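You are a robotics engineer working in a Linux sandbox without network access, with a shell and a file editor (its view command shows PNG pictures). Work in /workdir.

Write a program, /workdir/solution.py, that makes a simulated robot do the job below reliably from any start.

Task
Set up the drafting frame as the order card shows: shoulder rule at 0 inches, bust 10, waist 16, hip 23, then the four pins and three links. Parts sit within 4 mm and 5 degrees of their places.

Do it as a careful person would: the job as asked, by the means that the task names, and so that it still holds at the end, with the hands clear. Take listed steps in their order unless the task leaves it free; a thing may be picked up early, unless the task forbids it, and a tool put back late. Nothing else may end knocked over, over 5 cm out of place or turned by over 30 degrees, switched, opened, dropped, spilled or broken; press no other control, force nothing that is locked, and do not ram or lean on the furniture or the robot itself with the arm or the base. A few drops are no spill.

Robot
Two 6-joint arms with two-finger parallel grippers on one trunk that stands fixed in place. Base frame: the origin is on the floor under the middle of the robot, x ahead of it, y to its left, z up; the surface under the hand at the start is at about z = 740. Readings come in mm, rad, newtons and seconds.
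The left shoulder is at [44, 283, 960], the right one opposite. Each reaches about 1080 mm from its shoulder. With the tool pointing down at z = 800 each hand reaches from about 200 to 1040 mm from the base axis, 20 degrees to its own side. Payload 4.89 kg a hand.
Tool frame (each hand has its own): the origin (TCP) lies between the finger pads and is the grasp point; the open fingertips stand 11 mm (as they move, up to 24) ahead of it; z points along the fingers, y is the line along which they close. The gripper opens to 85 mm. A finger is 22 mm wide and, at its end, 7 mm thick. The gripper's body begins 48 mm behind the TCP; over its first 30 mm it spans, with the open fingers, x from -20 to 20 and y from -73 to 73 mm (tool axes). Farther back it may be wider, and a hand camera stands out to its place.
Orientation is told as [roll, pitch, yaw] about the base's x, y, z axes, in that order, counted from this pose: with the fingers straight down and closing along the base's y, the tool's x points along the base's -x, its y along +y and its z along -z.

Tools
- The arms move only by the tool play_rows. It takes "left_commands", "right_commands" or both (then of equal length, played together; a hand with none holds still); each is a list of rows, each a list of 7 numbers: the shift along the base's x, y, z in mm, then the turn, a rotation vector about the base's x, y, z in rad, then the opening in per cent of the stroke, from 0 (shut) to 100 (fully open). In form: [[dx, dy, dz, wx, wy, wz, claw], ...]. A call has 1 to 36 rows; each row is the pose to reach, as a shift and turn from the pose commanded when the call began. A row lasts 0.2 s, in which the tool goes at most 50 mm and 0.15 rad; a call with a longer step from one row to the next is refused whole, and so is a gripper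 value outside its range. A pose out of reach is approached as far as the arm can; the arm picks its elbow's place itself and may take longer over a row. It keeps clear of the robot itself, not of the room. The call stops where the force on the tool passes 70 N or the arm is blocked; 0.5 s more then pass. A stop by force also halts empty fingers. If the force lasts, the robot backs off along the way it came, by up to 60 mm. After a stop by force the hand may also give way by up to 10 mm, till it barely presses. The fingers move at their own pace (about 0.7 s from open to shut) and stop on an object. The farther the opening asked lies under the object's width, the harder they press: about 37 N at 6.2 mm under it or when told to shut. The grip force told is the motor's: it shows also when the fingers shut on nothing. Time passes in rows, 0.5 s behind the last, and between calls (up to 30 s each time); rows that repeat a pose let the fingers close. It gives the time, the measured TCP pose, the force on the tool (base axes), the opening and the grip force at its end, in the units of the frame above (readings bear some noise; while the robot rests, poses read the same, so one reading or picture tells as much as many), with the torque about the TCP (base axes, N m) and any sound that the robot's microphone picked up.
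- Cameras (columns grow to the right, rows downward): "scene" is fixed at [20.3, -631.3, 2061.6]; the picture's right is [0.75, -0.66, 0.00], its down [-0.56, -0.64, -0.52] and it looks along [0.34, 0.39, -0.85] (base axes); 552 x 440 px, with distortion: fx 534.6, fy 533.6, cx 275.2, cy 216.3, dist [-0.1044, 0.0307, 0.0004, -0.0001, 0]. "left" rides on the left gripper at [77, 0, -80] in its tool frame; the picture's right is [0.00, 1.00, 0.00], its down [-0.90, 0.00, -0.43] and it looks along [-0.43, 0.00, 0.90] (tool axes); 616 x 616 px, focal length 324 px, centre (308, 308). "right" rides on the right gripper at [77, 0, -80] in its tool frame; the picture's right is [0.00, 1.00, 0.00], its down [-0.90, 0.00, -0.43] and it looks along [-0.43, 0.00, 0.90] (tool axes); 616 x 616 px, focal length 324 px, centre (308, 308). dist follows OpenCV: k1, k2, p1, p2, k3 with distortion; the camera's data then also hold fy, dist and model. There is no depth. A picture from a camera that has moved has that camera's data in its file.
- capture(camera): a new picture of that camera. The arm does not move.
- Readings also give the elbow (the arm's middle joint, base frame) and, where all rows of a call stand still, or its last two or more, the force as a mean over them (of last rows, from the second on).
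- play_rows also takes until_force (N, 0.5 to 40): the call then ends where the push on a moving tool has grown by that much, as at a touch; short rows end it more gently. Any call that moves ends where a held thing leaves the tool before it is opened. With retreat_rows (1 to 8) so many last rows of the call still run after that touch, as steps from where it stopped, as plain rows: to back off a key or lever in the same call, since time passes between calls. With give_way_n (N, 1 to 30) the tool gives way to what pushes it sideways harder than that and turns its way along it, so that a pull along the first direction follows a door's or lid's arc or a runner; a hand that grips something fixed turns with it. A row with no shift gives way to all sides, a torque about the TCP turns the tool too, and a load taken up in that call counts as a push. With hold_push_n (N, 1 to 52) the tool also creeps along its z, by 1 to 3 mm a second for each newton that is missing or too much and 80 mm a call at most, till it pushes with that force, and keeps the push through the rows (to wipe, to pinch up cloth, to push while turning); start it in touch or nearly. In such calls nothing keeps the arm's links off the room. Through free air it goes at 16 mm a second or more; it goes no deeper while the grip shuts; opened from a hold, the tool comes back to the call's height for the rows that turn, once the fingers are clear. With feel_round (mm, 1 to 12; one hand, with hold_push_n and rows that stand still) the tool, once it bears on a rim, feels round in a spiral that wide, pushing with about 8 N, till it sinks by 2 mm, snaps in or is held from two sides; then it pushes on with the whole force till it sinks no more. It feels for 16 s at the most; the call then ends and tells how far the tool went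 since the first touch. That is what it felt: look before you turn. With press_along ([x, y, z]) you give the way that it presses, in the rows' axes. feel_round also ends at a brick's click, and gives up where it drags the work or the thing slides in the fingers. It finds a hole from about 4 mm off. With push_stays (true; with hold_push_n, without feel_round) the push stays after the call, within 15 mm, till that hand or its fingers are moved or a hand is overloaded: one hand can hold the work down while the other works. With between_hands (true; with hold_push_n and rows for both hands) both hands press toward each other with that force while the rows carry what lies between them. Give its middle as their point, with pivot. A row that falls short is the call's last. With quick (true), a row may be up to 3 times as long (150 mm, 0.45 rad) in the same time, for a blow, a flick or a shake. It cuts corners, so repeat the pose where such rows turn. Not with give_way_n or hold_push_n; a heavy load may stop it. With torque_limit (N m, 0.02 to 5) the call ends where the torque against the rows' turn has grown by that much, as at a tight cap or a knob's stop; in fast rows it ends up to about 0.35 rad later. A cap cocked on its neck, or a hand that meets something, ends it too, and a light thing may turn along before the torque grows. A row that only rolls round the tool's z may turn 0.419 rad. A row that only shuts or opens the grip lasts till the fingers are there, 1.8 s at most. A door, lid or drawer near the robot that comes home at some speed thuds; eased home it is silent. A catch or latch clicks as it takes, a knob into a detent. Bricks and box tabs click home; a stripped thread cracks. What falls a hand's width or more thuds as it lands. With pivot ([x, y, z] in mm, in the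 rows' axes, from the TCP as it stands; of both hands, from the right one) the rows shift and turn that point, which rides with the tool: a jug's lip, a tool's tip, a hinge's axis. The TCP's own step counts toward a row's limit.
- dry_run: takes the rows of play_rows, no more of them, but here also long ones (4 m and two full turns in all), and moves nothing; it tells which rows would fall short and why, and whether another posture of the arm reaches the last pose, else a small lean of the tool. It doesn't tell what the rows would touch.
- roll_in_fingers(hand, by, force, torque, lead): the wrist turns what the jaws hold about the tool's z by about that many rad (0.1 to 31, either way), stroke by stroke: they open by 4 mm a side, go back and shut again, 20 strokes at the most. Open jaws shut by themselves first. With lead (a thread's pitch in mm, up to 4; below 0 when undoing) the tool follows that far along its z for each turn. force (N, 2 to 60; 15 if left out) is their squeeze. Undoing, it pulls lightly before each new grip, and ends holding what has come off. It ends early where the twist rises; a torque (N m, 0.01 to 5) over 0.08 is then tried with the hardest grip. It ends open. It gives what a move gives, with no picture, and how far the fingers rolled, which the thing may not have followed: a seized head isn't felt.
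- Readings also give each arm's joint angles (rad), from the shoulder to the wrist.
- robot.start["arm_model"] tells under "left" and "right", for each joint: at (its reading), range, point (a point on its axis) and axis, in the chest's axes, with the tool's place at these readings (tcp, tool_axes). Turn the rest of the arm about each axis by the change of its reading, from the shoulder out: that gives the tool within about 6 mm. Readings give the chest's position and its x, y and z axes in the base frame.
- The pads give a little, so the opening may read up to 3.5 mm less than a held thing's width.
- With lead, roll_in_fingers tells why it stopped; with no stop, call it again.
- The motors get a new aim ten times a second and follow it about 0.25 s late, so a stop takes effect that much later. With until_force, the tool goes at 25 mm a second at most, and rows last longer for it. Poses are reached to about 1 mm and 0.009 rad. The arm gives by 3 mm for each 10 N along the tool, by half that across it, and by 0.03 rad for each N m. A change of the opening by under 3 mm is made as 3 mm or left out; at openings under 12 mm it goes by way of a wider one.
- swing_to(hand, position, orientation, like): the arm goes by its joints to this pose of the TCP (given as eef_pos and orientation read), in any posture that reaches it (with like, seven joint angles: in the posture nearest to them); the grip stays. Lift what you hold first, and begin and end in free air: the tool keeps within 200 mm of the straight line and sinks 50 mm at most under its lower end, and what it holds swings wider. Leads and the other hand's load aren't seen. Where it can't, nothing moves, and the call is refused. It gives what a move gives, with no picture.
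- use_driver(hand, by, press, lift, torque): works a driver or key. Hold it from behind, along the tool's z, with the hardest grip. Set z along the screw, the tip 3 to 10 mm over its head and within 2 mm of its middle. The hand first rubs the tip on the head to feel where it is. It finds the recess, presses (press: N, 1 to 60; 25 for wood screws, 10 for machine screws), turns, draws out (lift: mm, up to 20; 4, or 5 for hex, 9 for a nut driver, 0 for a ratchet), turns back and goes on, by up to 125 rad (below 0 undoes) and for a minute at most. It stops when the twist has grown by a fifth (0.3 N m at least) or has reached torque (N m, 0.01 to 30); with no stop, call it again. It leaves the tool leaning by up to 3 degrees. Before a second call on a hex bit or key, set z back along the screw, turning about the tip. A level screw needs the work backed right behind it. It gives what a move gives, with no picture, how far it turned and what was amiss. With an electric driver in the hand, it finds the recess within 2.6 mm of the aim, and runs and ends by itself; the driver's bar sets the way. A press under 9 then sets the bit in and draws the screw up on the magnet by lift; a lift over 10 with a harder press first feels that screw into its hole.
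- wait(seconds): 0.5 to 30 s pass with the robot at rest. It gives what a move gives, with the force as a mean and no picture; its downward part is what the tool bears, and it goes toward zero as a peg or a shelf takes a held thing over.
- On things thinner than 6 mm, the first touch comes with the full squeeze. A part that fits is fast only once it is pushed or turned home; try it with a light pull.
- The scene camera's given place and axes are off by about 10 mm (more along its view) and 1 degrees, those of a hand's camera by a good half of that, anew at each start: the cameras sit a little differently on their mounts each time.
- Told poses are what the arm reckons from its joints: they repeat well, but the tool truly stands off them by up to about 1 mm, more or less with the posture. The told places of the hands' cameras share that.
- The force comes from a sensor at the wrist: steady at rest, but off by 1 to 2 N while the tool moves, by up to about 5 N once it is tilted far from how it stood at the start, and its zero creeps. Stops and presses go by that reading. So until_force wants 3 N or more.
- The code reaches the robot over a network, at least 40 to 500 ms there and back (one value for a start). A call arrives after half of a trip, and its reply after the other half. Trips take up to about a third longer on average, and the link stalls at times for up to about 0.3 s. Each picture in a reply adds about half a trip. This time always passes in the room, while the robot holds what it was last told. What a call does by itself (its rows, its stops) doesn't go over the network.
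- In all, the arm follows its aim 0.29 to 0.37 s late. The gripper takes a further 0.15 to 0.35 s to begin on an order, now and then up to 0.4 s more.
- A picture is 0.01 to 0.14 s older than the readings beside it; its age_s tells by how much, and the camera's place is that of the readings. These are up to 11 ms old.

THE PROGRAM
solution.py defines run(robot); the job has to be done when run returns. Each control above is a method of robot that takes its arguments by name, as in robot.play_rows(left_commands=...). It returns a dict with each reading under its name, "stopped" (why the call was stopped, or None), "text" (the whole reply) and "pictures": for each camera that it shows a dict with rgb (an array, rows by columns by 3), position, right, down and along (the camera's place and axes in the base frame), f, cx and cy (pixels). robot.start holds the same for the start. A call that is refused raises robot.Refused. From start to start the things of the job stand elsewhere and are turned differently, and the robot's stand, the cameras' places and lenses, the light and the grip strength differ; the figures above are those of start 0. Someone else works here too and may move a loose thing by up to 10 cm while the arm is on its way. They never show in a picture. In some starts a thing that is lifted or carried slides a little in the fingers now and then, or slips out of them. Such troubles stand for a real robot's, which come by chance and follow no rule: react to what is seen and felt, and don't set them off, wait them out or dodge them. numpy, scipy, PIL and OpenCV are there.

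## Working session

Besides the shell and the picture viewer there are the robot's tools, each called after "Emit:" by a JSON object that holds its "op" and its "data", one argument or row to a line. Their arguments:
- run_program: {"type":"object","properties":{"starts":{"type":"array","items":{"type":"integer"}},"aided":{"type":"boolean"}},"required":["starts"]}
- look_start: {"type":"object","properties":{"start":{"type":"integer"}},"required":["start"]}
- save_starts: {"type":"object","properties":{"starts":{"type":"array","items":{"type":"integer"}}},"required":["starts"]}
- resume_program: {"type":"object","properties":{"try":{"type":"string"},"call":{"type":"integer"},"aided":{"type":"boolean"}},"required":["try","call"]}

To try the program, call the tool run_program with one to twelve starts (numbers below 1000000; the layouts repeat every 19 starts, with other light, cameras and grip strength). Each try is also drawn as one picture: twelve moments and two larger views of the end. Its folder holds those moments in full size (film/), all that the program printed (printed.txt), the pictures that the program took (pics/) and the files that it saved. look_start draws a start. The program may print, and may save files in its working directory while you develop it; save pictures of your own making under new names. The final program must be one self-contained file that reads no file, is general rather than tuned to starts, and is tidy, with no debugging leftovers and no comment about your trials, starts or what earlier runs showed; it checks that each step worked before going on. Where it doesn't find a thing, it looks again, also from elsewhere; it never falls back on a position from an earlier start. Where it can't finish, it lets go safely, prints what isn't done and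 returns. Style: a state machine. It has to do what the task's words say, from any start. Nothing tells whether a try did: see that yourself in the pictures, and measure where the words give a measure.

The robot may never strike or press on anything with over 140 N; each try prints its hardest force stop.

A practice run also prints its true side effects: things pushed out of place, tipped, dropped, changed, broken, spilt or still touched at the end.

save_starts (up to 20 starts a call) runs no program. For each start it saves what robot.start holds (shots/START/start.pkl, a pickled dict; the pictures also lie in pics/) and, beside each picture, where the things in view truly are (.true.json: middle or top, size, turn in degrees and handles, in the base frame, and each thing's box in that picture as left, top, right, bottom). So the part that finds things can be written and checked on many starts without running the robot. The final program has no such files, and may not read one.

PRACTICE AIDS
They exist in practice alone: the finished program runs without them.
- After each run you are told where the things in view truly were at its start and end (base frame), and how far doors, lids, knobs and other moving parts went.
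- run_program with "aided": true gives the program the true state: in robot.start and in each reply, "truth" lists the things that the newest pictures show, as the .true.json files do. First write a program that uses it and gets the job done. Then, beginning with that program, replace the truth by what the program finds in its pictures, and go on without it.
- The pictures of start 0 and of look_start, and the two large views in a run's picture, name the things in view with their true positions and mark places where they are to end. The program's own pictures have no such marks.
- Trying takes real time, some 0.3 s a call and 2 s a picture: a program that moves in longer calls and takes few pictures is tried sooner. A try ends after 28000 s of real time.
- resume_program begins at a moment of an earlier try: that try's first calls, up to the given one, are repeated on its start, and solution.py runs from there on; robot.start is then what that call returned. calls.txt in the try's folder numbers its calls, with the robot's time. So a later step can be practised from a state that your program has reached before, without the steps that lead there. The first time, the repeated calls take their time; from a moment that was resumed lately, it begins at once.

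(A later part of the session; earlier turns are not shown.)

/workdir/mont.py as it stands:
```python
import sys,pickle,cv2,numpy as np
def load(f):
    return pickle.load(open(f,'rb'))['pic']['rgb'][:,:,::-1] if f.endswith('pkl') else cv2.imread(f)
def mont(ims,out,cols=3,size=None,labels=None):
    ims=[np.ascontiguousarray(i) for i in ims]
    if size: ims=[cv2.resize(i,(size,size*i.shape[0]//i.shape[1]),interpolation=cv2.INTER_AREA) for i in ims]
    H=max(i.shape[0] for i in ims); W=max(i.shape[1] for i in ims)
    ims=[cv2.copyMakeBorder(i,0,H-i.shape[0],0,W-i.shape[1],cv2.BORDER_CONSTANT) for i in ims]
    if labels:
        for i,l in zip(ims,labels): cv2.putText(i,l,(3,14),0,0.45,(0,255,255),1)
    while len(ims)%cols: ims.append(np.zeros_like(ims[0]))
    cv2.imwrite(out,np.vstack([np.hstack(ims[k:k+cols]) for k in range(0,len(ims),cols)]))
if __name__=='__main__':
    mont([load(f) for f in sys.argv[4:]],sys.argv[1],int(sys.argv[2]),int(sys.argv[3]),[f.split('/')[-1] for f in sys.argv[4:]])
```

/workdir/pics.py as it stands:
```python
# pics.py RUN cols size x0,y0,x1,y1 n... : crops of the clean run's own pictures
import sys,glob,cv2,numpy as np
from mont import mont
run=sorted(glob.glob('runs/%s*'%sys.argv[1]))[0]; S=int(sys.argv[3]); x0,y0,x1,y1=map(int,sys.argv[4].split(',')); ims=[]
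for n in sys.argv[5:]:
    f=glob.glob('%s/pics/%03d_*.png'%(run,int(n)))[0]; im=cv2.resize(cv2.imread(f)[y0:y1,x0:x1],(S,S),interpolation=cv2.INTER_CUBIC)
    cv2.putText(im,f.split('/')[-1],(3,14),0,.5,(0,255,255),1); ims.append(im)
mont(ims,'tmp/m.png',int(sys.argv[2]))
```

```bash
cd /workdir; cat src/f_job.py
```

```text
# ------------------------------------------------------------------ the job

class State(Enum):
    SURVEY = auto()
    CALIBRATE = auto()
    CHOOSE = auto()
    FIND = auto()
    PLAN = auto()
    NUDGE = auto()
    APPROACH = auto()
    GRASP = auto()
    CARRY = auto()
    ALIGN = auto()
    LOWER = auto()
    RELEASE = auto()
    VERIFY = auto()
    STRAIGHTEN = auto()
    INSPECT = auto()
    RECOVER = auto()
    FINISH = auto()


# After a mishap in any other state the frame may have been disturbed.
HARMLESS = (State.SURVEY, State.CALIBRATE, State.FIND, State.PLAN, State.APPROACH, State.INSPECT)


class Mishap(Exception):
    """A step did not go as it should."""


class Step:
    """One line of the order card.  A pin's step takes whichever pin is best to get."""

    def __init__(self, name, kind, rules, part, site):
        self.name, self.kind, self.rules, self.part, self.site = f"{name} {kind}", kind, rules, part, site
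        self.done = False
        self.last_seen = None
        self.shunned, self.nudged = [], []
        self.mishaps = self.fumbles = 0


# The views from which a camera is calibrated: range, yaw, lean and roll.
CALIBRATION_VIEWS = ((190, -1.3, 0.3, 0.0), (190, -0.5, 0.2, -0.3), (230, 0.0, 0.45, 0.0), (140, 0.0, 0.0, 0.0),
                     (190, 0.0, 0.1, 0.0), (260, 0.6, 0.3, 0.3), (190, 1.3, 0.3, 0.0))
# How far to one side a part is aimed in each try to put it in.
SIDESTEPS = (0.0, 0.0, 1.6, -1.6, 3.0, -3.0)
# How far from its pin a rule is pinched in each try to straighten it.
PINCH_PLACES = (0.0, -45.0, 45.0, -90.0)
MOST_MISHAPS = 21
MOST_FUMBLES = 3
MOST_SKEW = 2.2
HOVER = 6.0


class Job:
    def __init__(self, robot):
        self.robot = robot
        self.bench = Bench()
        self.arms = {side: Arm(robot, side) for side in ("right", "left")}
        self.planner = Planner(self.bench, self.arms)
        self.arm = self.arms["left"]
        self.steps = [Step(name, "rule", {name}, rule, functools.partial(self.rule_site, name))
                      for name, rule in self.bench.rules.items()]
        self.steps += [Step(name, "pin", {name}, None, functools.partial(self.pin_site, name))
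                       for name in self.bench.rules]
        self.steps += [Step(name, "link", set(ends[:2]), self.bench.links[name],
                            functools.partial(self.link_site, *ends)) for name, *ends in LINK_ORDER]
        self.step = self.part = self.move = self.held = self.target = None
        self.final, self.trusted = False, True
        self.doubts = []
        self.pinches = dict.fromkeys(self.bench.rules, 0)
        self.tries = self.other_mishaps = 0

    def run(self):
        state = State.SURVEY
        while state is not State.FINISH:
            try:
                state = getattr(self, state.name.lower())()
            except Exception as trouble:
                print(f"{self.step.name if self.step else state.name.lower()}: {trouble}")
                self.trusted &= state in HARMLESS
                state = State.RECOVER
        self.finish()

    # Where the parts belong

    def rule_site(self, name):
        within = shift(STUD_X[0] - RULE_STUD_HOLES[0], station_y(RULE_INCHES[name]), RULE_SIZE[2] / 2)
        return Site(self.bench.board.pose @ within, self.bench.board, STUD_HEIGHT)

    def pin_site(self, name):
        rule = self.bench.rules[name]
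        return Site(rule.pose @ shift(PIN_PLACES[name], 0, RULE_SIZE[2] / 2 + PIN_COLLAR),
                    rule, PIN_SHORT - PIN_COLLAR)

    def link_site(self, first, second, layer):
        start, end = (place_of(self.pin_site(name).pose) for name in (first, second))
        pose = shift(*(start + end) / 2) @ spin("z", np.arctan2(*(end - start)[1::-1]))
        rise = LINK_SEAT + layer * LINK_HEIGHT
        return Site(raised(pose, rise + LINK_HEIGHT / 2), None, PIN_LONG - rise)

    def skew(self, name):
        """How far the play on the studs has let a rule's pin hole swing aside."""
        rule = self.bench.rules[name]
        if not rule.placed:
            return 0.0
        return abs(moved(inverse(self.rule_site(name).pose) @ rule.pose, (PIN_PLACES[name], 0, 0))[1])

    def rule_to_straighten(self):
        return next((name for name, count in self.pinches.items()
                     if count < len(PINCH_PLACES) and self.skew(name) > MOST_SKEW), None)

    # Moving and looking

    def check(self, stopped):
        if stopped:
            raise Mishap(stopped)

    def travel(self, goal):
        carried = (self.part, self.held) if self.held is not None else ()
        way = self.planner.route(self.arm, goal, *carried)
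        if way is None:
            raise Mishap("no free way")
        self.check(self.arm.follow(way, *((28.0, 0.1) if carried else ())))

    def descend(self, tool):
        """Feel the way in with open fingers, from a pose behind that of the grip."""
        arm = self.arm
        self.check(arm.go(tool @ shift(z=-38)))
        if arm.feel(tool, 6):
            if distance(arm.pose(), tool) > 3:
                raise Mishap("the fingers met something on the way down")
            arm.go(placed_at(tool, place_of(arm.pose())) @ shift(z=-1))

    def park(self):
        self.travel(placed_at(DOWN, self.arm.base + (300, 220 * self.arm.sign, 20)))

    def use(self, arm):
        """Change arms.  They measure a little differently, so all poses go along with the board's."""
        change = np.eye(4)
        if arm is not self.arm:
            self.park()
            self.arm = arm
            if arm.board is not None:
                change = arm.board @ inverse(self.bench.board.pose)
                for thing in self.bench.things():
                    thing.pose = None if thing.pose is None else change @ thing.pose
        return change

    def look_at(self, target, range_, *angles):
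        """A list with the view of a target, or an empty one where the arm cannot get there."""
        pose = self.arm.view_pose(np.asarray(target), range_, *angles)
        if pose is None or self.planner.route(self.arm, pose) is None:
            return []
        self.arm.opening = FULL_GAP
        self.travel(pose)
        return [self.arm.look()]

    def look_across(self, target):
        """A slanting view of a target, at right angles to the hand's present one."""
        yaw = self.arm.yaw_and_tilt(self.arm.pose())[0]
        outward = np.arctan2(*(target - self.arm.base)[1::-1])
        return self.look_at(target, 190, yaw + np.pi / 2 * (1 if yaw < outward else -1), 12 * DEGREE)

    def views_of(self, spot):
        """Views of a place from two sides, taken by the nearer arm."""
        self.use(max(self.arms.values(), key=lambda arm: 150 * (arm is self.arm)
                     - np.linalg.norm(arm.base[:2] - spot[:2])))
        spot = np.array([*spot[:2], self.bench.table() + 15])
        return [view for way in (1, -1) for view in self.look_at(spot + way * np.array([-65, 55, 0]), 270)]

    def views_of_scale(self, board):
        """Views of both ends of the board's scale, the arm's own end last."""
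        ends = moved(board, [(-110, 240 * way, 0) for way in (-self.arm.sign, self.arm.sign)])
        return [view for end in ends for view in self.look_at(end, 200)]

    def scan(self, spot, step):
        """Look around a place for the part that a step needs."""
        views = self.views_of(spot)
        if views:
            self.bench.update_slabs(views, spot, step.part)
            if step.kind == "pin":
                self.bench.update_pins(views, spot)

    # Measuring

    def follow_board(self):
        """If the board has been pushed aside, take all along that has been put on it."""
        bench, old = self.bench, self.bench.board.pose
        new = bench.find_board(self.views_of_scale(old), old)
        change = np.eye(4) if new is None else raised(new, old[2, 3] - new[2, 3]) @ inverse(old)
        ends = moved(old, [(0, y, 0) for y in SCALE_Y])
        if np.linalg.norm(moved(change, ends) - ends, axis=1).max() > 2.5:
            for thing in bench.things():
                if thing.placed or thing is bench.board:
                    thing.pose = change @ thing.pose
            for arm in self.arms.values():
                arm.board = change @ arm.board

    def measure_held(self, view, needed):
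        """Find how the part sits between the fingers; it may have slid or turned on the pads.

        One picture tells little of depth.  So a rule or link is taken to keep its depth, and a pin
        that is carried upright to slide mostly downward, unless the part has clearly turned.
        A pin that is held by its shaft can be hidden by the fingers.
        """
        if not -4.5 < self.arm.gap() - self.move.grip.width < 2:
            raise Mishap("the part is not between the fingers")
        tool, part = self.arm.pose(), self.part
        guess = tool @ self.held
        if part.kind == "pin":
            aside = np.cross(tool[:3, 1], place_of(guess) - view.eye)
            x, _, z = (aside * (1, 1, 8 if self.move.grip.for_fitting else 1)) @ tool[:3, :3]
            pivot = placed_at(tool @ spin("y", np.arctan2(-z, x)), place_of(guess))
            kept, loose = (2, 0.5, 0.03, 0.005, 0.004, 0.005), (4, 0.5, 0.4, 0.005, 0.15, 0.005)
            slides, turns, margin = (0, -4, 4), (0, -0.3, 0.3, -0.6, 0.6), 0.15
        else:
            pivot = tool @ shift(z=fingertip(self.move.grip.width) - 4)
            kept, loose = (3, 0.5, 0.3, 0.01, 0.02, 0.01), (5, 0.5, 2, 0.02, 0.05, 0.01)
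            slides, turns, margin = range(-18, 19, 6), (0, -0.1, 0.1, -0.2, 0.2), 0.18
        blockers, evidence = self.bench.blockers([part]), part.shape.evidence
        best = fit(part.shape, [view], guess, kept, 3, blockers, pivot)
        if part.kind == "pin" and not self.move.grip.for_fitting and best.seen() < 30:
            return
        for doubtful, spread, angles, gain in ((0.8, kept, [0], 0.08), (0.75, loose, turns, margin)):
            if evidence(best) < doubtful:
                other = max((fit(part.shape, [view], pivot @ shift(x) @ spin("y", turn) @ inverse(pivot) @ guess,
                                 spread, 4, blockers, pivot) for x in slides for turn in angles), key=evidence)
                if evidence(other) > evidence(best) + gain and other.seen() > 30 and distance(other.pose, guess) < 24:
                    best = other
        if evidence(best) > 0.8 * part.shape.enough:
            self.held = inverse(tool) @ best.pose
        elif needed and self.move.site.entry:
            raise Mishap("the part cannot be made out in the hand")

    def site_in(self, views, part, site, pose):
        """A part's pose on a site, put right by where the views show the thing that the site lies on."""
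        if not site.entry:
            return pose
        points = moved(pose, key_points(part))
        point = points[np.argmin(np.linalg.norm(points - views[0].eye, axis=1))]
        anchor = site.anchor or min(self.bench.rules.values(),
                                    key=lambda rule: abs(moved(inverse(rule.pose), point)[1]))
        blockers = self.bench.part_boxes([anchor, part])
        blockers += part.shape.boxes(pose if self.held is None else self.arm.pose() @ self.held)
        found = fit(anchor.shape, views, anchor.pose, (2, 2, 0.7, 0.003, 0.003, 0.006), 6, blockers,
                    pivot=placed_at(anchor.pose, point))
        if found.seen() < 15 or found.support() < 0.4:
            raise Mishap(f"the {anchor.name} is not where it was")
        change = found.pose @ inverse(anchor.pose)
        if part.kind == "rule":
            return levelled(change @ pose)
        return shift(*(moved(change, point) - point)) @ pose

    def note_skew(self, name, views):
        """Take note of how a rule is turned on its studs, if the views show that."""
        rule, middle = self.bench.rules[name], shift(np.mean(RULE_STUD_HOLES))
        studs = self.rule_site(name).pose @ middle
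        found = self.bench.refit(rule, views, rule.pose, (1, 1, 0.7, 0.003, 0.003, 0.02), 7, pivot=studs)
        if found.seen() > 60 and found.support() > 0.5:
            x, y, _ = moved(inverse(studs) @ found.pose, (PIN_PLACES[name], 0, 0))
            rule.pose = studs @ spin("z", np.arctan2(y, x)) @ inverse(middle)
            for step in self.steps:
                if step.done and step.kind != "rule" and name in step.rules:
                    step.part.pose = step.site().pose

    def is_seated(self, part, views, goal):
        """Whether a part fits the views on its seat, and no better above it."""
        evidence, aside = part.shape.evidence, 0.5 if part.kind == "pin" else 2.0
        down, *others = (self.bench.refit(part, views, raised(goal, height),
                                          (aside, aside, rise, rise / 150, rise / 100, 0.01), 4)
                         for height, rise in ((0, 0.1), (0, 3.0), (9, 3.0)))
        other = max(others, key=evidence)
        found = other if evidence(other) > evidence(down) + 0.06 else down
        beside, above = misfit(part, found.pose, goal)
        needed, allowed = (0.55, 2.5) if part.kind == "pin" else (0.45, 4.0)
        return evidence(found) > needed and beside < allowed and -6.5 < above < 4.5

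    def is_still_seated(self, step, views):
        """Whether the part of a step that is done lies on its site; a rule may well be seen without the scale."""
        goal = step.part.pose
        if step.kind != "rule":
            with contextlib.suppress(Mishap):
                goal = self.site_in(views, step.part, step.site(), goal)
        return self.is_seated(step.part, views, goal)

    def tool_at_target(self):
        """The tool's pose that puts the part on its target, as it now sits in the fingers."""
        tool, grip = self.target @ inverse(self.held), self.move.grip
        if not self.planner.can_put(self.arm, self.part, raised(tool, grip.short), grip.width):
            raise Mishap("it sits too much askew in the fingers")
        return tool

    def sidestep(self, pose):
        """The aim of the present try: aside from a pose in the way that the pictures tell least about."""
        side, tool = SIDESTEPS[self.tries], self.arm.pose()
        if self.part.kind == "link":
            near, far = key_points(self.part)
            return pose @ shift(near[0]) @ spin("z", side / (far[0] - near[0])) @ shift(-near[0])
        return shift(*(0.8 * side * unit(tool[:3, 0] * (1, 1, 0)))) @ pose

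    # The states

    def survey(self):
        """Find the board roughly, by its cloth."""
        views = [View(self.robot.start["pictures"][side], FULL_GAP) for side in self.arms]
        self.use(self.arms["right"])
        for x, y in ((700, 0), (620, -250), (620, 200), (800, -100)):
            views += self.look_at((x, y, NOMINAL_TABLE), 430, 0.0, 0.0)
            self.bench.board.pose = self.bench.spot_cloth(views)
            if self.bench.board.pose is not None:
                return State.CALIBRATE
        raise Mishap("the board was not found")
< truncated lines 315-347 >
...n" else [self.step.part]
        return [part for part in parts if part.pose is not None and not part.placed]

    def find(self):
        """Look where the part was last seen, then where such parts lie, then all over the table.

        A rule or link that shows only at the edge of the views is looked at again from above.
        """
        step, board = self.step, self.bench.board.pose
        home = moved(board, (0, 480, 0) if step.kind == "rule" else (-20, -490, 0))
        first = home if step.last_seen is None else step.last_seen
        others = [moved(board, (x, y, 0)) for x in (-140, 90) for y in range(-750, 751, 250)]
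        others.sort(key=lambda spot: np.linalg.norm(spot - first))
        for spot in [first] + [home] * (first is not home) + others:
            self.scan(spot, step)
            if step.kind != "pin" and self.candidates() and np.linalg.norm((place_of(step.part.pose) - spot)[:2]) > 170:
                spot, step.part.pose = place_of(step.part.pose), None
                self.scan(spot, step)
            if self.candidates():
                return State.PLAN
        step.mishaps += MOST_MISHAPS // 3
        self.bench.empty_places = []
        raise Mishap("it was not found")

    def plan(self):
        """Choose the part, the arm, the grip, and the place to bring it to; or else nudge the part.

        A frame that is not trusted is inspected first.  A link that would hinder that is laid aside,
        and so is one that lies rolled, for it is hard to tell how it then sits in the fingers.
        """
        step, goal = self.step, self.step.site()
        if step.mishaps > MOST_MISHAPS:
            return State.FINISH
        in_the_way = (step.kind == "link" and not self.trusted
                      and self.bench.room_to_pins(step.part, step.part.pose) < 25)
        if not (self.trusted or in_the_way):
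            return State.INSPECT
        lay_aside = in_the_way or (step.kind == "link" and abs(step.part.pose[2, 1]) > np.sin(8 * DEGREE))
        parts = sorted(self.candidates(), key=lambda part: -abs(part.pose[2, 2]))
        plans = []
        for part in parts:
            if not plans or abs(part.pose[2, 2]) > 0.7:
                plans += [(move, part) for move in [self.planner.plan(part, goal, step.shunned, lay_aside)] if move]
        self.move, self.part = min(plans, key=lambda plan: plan[0].cost + 0.5 * (plan[0].arm is not self.arm),
                                   default=(None, parts[-1 - step.mishaps % len(parts)]))
        step.last_seen = place_of(self.part.pose)
        if (self.move is None or step.fumbles >= MOST_FUMBLES) and self.bench.lies_free(self.part):
            return State.NUDGE
        if self.move is None:
            raise Mishap("there is no way to take it to its place")
        self.final = self.move.site is goal
        change = self.use(self.move.arm)
        self.move = self.move._replace(pick=change @ self.move.pick, place=change @ self.move.place)
        return State.APPROACH

    def nudge(self):
        """Push or drag a part into the open with shut fingers, then look for it anew."""
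        step = self.step
        self.move, step.fumbles, self.trusted = None, 0, False
        nudge = self.planner.nudge(self.part, step.nudged)
        if nudge is None:
            raise Mishap("the fingers cannot get at it")
        arm, way, step.last_seen = nudge
        step.nudged.append(step.last_seen)
        change = self.use(arm)
        way = [change @ tool for tool in way]
        arm.opening = 0.0
        self.travel(raised(way[0], 45))
        self.check(arm.go(raised(way[0], 16)))
        dragged = self.part.kind != "pin"
        touched = arm.feel(raised(way[0], -6 * dragged), 4)
        way = [raised(tool, arm.commanded()[2, 3] - way[0][2, 3] + (touched and not dragged)) for tool in way]
        if not dragged:
            arm.follow(way, 5.0, 0.03, until_force=15)
        elif touched:
            arm.follow(way, 5.0, 0.03, hold_push_n=6)
        arm.go(raised(arm.commanded(), 45), speed=15)
        self.part.pose = self.part = None
        step.mishaps += 1
        return State.FIND

    def approach(self):
        """Come close, and see whether the part is still there."""
        arm, part, grip = self.arm, self.part, self.move.grip
        arm.opening = grip.gap
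        self.travel(self.move.pick @ grip.pose @ shift(z=-48))
        found = self.bench.refit_at_rest(part, [arm.look()], part.pose, 5)
        if part.shape.evidence(found) < part.shape.enough:
            self.bench.empty_places.append(place_of(part.pose))
            raise Mishap("it is no longer where it was")
        moved_by = distance(found.pose, part.pose)
        self.move = self.move._replace(pick=found.pose @ inverse(part.pose) @ self.move.pick)
        part.pose = found.pose
        if moved_by < 3:
            return State.GRASP
        self.step.mishaps += 1
        if self.step.mishaps > MOST_MISHAPS or not self.planner.can_take(arm, part, self.move.pick @ grip.pose, grip):
            return State.PLAN
        return State.GRASP if moved_by < 8 and part.kind == "pin" else State.APPROACH

    def grasp(self):
        arm, part, grip = self.arm, self.part, self.move.grip
        self.step.fumbles += 1
        self.descend(self.move.pick @ grip.pose)
        arm.set_gap(0)
        if arm.gap() < 1.5:
            self.bench.empty_places.append(place_of(part.pose))
        if not -4.5 < arm.gap() - grip.width < 2:
            raise Mishap("the fingers did not close on it")
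        self.held, part.pose = inverse(arm.pose()) @ self.move.pick, None
        self.held[1, 3] = inverse(grip.pose)[1, 3]
        self.check(arm.go(raised(arm.commanded(), 26), speed=8))
        self.measure_held(arm.look(), needed=part.kind != "pin")
        self.tries = self.step.fumbles = 0
        return State.CARRY

    def carry(self):
        self.target = self.move.place
        self.travel(raised(self.tool_at_target(), self.move.site.entry + HOVER + 4))
        return State.ALIGN

    def align(self):
        """Bring the part over its site, going by pictures that show both."""
        arm, site = self.arm, self.move.site
        for look in range(5):
            view = arm.look()
            self.measure_held(view, needed=True)
            self.target = self.sidestep(self.site_in([view], self.part, site, self.move.place))
            hover = raised(self.target, site.entry + HOVER)
            beside, above = misfit(self.part, arm.pose() @ self.held, hover)
            tilt = np.linalg.norm(turn_between(arm.pose() @ self.held, hover))
            if not site.entry or (beside < 0.6 + 0.15 * look and abs(above) < 5 and tilt < 0.03):
                return State.LOWER
            self.check(arm.settle(raised(self.tool_at_target(), site.entry + HOVER),
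                                  moved(self.held, key_points(self.part)), 0.5))
        raise Mishap("it could not be brought over its place")

    def lower(self):
        """Lower the part until it bears, and see how deep it has gone.

        A pin that has missed stands on the rim of its hole, which tells how far it is from the camera.
        """
        arm, site = self.arm, self.move.site
        height = (arm.pose() @ self.held)[2, 3] - self.target[2, 3]
        start = arm.commanded()
        arm.go(raised(start, -height - 2), speed=2.5, until_force=6)
        view = arm.look()
        self.measure_held(view, needed=False)
        beside, above = misfit(self.part, arm.pose() @ self.held, self.target)
        allowed = (0.3 + 0.05 * self.tries) * site.entry + 0.5 * self.move.grip.short
        if not site.entry or (above < allowed and beside < 3.5):
            return State.RELEASE
        if self.part.kind == "pin" and abs(above - site.entry) < 4:
            self.held = inverse(arm.pose()) @ along_sight(view, arm.pose() @ self.held, site.entry - above)
        self.tries += 1
        arm.go(start, speed=8)
        if self.tries == len(SIDESTEPS):
            raise Mishap("it does not go in")
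        return State.ALIGN

    def release(self):
        """Stop pressing, so that the fingers drag nothing along, then open and draw them up along their pads."""
        arm = self.arm
        self.part.pose, self.held = arm.pose() @ self.held, None
        self.step.last_seen = place_of(self.part.pose)
        arm.go(raised(arm.commanded(), max(arm.pose()[2, 3] - arm.commanded()[2, 3], 0) + 1.2))
        arm.set_gap(self.move.grip.gap)
        closing = arm.commanded()[:3, 1]
        arm.go(shift(*50 * ((0, 0, 1) - closing[2] * closing)) @ arm.commanded(), speed=15)
        return State.VERIFY

    def verify(self):
        """See that the part lies on its site; in doubt, look from a second side.

        A part that was let go rolled has fallen over, and is looked for anew.
        The whole frame is to be inspected before the first link and after the last.
        """
        self.step.mishaps += not self.final
        if self.move.grip.roll:
            self.part.pose = self.part = self.move = None
            return State.FIND
        part, views = self.part, [self.arm.look()]
        if not self.move.site.entry:
            found = self.bench.refit_at_rest(part, views, part.pose, 5)
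            if part.shape.evidence(found) < part.shape.enough:
                raise Mishap("it does not lie where it was put")
            part.pose = found.pose
            return State.PLAN
        site, seat = self.move.site, self.move.place
        if not self.is_seated(part, views, self.site_in(views, part, site, seat)):
            views += self.look_across(place_of(seat))
            if not self.is_seated(part, views, self.site_in(views, part, site, seat)):
                raise Mishap("it is not seated")
        part.pose = seat
        if not self.final:
            return State.PLAN
        self.step.part, self.step.done, part.placed = part, True, True
        for name in self.step.rules:
            self.note_skew(name, views)
        if sum(not step.done for step in self.steps) in (0, len(LINK_ORDER)):
            self.trusted = False
        return State.CHOOSE

    def straighten(self):
        """Close the fingers round a rule that has swung on its studs, which pushes it back into line."""
        name = self.rule_to_straighten()
        place = PIN_PLACES[name] + PINCH_PLACES[self.pinches[name]]
        self.pinches[name] += 1
        pinch = self.planner.pinch(self.bench.rules[name], self.rule_site(name).pose, place)
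        if pinch is None:
            raise Mishap(f"the {name} rule cannot be reached")
        arm, grip = pinch
        self.use(arm)
        tool = self.rule_site(name).pose @ grip.pose
        arm.opening = grip.gap
        self.travel(tool @ shift(z=-48))
        self.descend(tool)
        arm.set_gap(grip.width - 3)
        arm.set_gap(grip.gap)
        arm.go(raised(arm.commanded(), 50), speed=15)
        self.note_skew(name, [arm.look()])
        return State.CHOOSE

    def inspect(self):
        """Look over the frame.  A part that is amiss is put in anew, unless another one lies on it."""
        self.trusted, self.doubts = True, []
        self.follow_board()
        amiss = []
        for side in (self.arm.sign, -self.arm.sign):
            views = self.views_of(moved(self.bench.board.pose, (70, 165 * side, 0)))
            for step in self.steps:
                if not (views and step.done and side * moved(inverse(self.bench.board.pose),
                                                             place_of(step.part.pose))[1] > 0):
                    continue
                if step.kind == "rule":
                    self.note_skew(*step.rules, views)
                if not (step.kind == "pin" and self.bears_others(step) or self.is_still_seated(step, views)
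                        or self.is_still_seated(step, self.look_across(place_of(step.part.pose)) + views)):
                    amiss.append(step)
        for step in sorted(amiss, key=self.steps.index, reverse=True):
            step.mishaps += 1
            if self.bears_others(step) or step.mishaps > MOST_MISHAPS:
                self.doubts.append(f"the {step.name} may not be seated")
            else:
                step.done, step.part.placed, step.part.pose = False, False, None
                self.scan(step.last_seen, step)
        return State.CHOOSE

    def bears_others(self, step):
        return any(other.done and other.rules & step.rules for other in self.steps[self.steps.index(step) + 1:])

    def recover(self):
        """After a mishap: get the hand free and empty, and look for the part anew."""
        try:
            self.free_hand()
        except Exception as trouble:
            print(f"recover: {trouble}")
        self.held = None
        if self.step is None or self.step.done:
            self.other_mishaps += 1
            if self.other_mishaps > MOST_MISHAPS // 2:
                return State.FINISH
            return State.SURVEY if self.bench.board.pose is None else State.CALIBRATE
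        if self.move is not None:
            self.step.shunned.append((self.move.arm.side, self.move.grip.pose))
        if self.part is not None:
            self.part.pose = None
        self.part = self.move = None
        self.step.mishaps += 1
        return State.FINISH if self.step.mishaps > MOST_MISHAPS else State.FIND

    def free_hand(self):
        """Put a held part back where it was taken, or else down where it is; then open and rise."""
        arm = self.arm
        if self.held is not None and arm.gap() > 1.5:
            tool = self.move.pick @ self.move.grip.pose
            sunk = (moved(self.move.pick, outline_points(self.part))[:, 2].min()
                    - moved(tool @ self.held, outline_points(self.part))[:, 2].min())
            way = self.planner.route(arm, raised(tool, 24 + max(sunk, 0)), self.part, self.held)
            if way:
                arm.follow(way, 28.0, 0.1)
            if arm.gap() > 1.5:
                arm.go(raised(arm.commanded(), -100), speed=4, until_force=5)
                arm.go(raised(arm.commanded(), 1.2))
        if self.held is not None:
            self.step.last_seen = place_of(arm.pose() @ self.held)
        if arm.opening < arm.gap() + 2:
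            arm.set_gap(min(max(arm.gap(), LINK_WIDTH) + 10, FULL_GAP))
        arm.go(raised(arm.commanded(), max(self.bench.table() + 110 - arm.commanded()[2, 3], 1)), speed=15)

    def finish(self):
        """Take the hand away and tell what is left undone."""
        try:
            self.park()
        except Exception as trouble:
            print(f"The arm stays where it is: {trouble}")
        left = [step.name for step in self.steps if not step.done] + self.doubts
        left += [f"the {name} rule lies askew" for name in self.bench.rules if self.skew(name) > 4]
        print("Not done: " + ", ".join(left) if left else "The drafting frame is set up.")


def run(robot):
    Job(robot).run()
```

```bash
cd /workdir; cat runs/026_start211/printed.txt; sed -n 170,235p runs/026_start211/calls.txt | cut -c1-220; ls runs/026_start211 runs/026_start211/film; python3 pics.py 026_start211 4 400 158,200,458,500 199 203 208 211 213 215 217 219 221 223 225 227 229 233 235 237
```

```text
hip pin: it does not go in
hip pin: it was not found
hip pin: it was not found
hip pin: it was not found
Not done: hip pin, long link, medium link, short link
170 291.0 s play_rows
171 293.2 s play_rows
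172 293.3 s capture
173 294.3 s play_rows
174 297.3 s play_rows
175 299.0 s play_rows
176 300.9 s play_rows
177 300.9 s capture
178 308.0 s play_rows
179 308.1 s capture
180 309.2 s play_rows
181 309.3 s capture
182 312.2 s play_rows
183 312.3 s capture
184 314.2 s play_rows
185 314.2 s capture
186 316.3 s play_rows
187 316.4 s capture
188 317.9 s play_rows
189 318.0 s capture
190 319.3 s play_rows
191 319.4 s capture
192 321.2 s play_rows
193 321.3 s capture
194 322.4 s play_rows
195 322.4 s capture
196 323.5 s play_rows
197 323.6 s capture
198 324.6 s play_rows
199 326.0 s play_rows
200 326.1 s capture
201 328.2 s play_rows
202 328.3 s capture
203 329.3 s play_rows
204 329.4 s capture
205 330.7 s play_rows
206 332.3 s play_rows
207 332.4 s capture
208 333.4 s play_rows
209 333.5 s capture
210 334.6 s play_rows
211 335.9 s play_rows
212 337.3 s play_rows
213 338.6 s play_rows
214 338.7 s capture
215 340.7 s play_rows
216 340.8 s capture
217 342.1 s play_rows
218 342.2 s capture
219 343.5 s play_rows
220 343.6 s capture
221 344.6 s play_rows
222 344.7 s capture
223 347.0 s play_rows
224 347.1 s capture
225 348.6 s play_rows
226 355.6 s play_rows
227 357.8 s play_rows
228 358.8 s play_rows
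229 360.6 s play_rows
230 362.7 s play_rows
231 368.1 s play_rows
232 369.4 s play_rows
233 369.5 s capture
234 371.3 s play_rows
235 371.4 s capture
runs/026_start211:
calls.txt
film
film.png
pics
printed.txt
solution.py

runs/026_start211/film:
00_0s.png
01_26s.png
02_56s.png
03_98s.png
04_123s.png
05_159s.png
06_204s.png
07_257s.png
08_325s.png
09_425s.png
10_524s.png
11_647s.png
```

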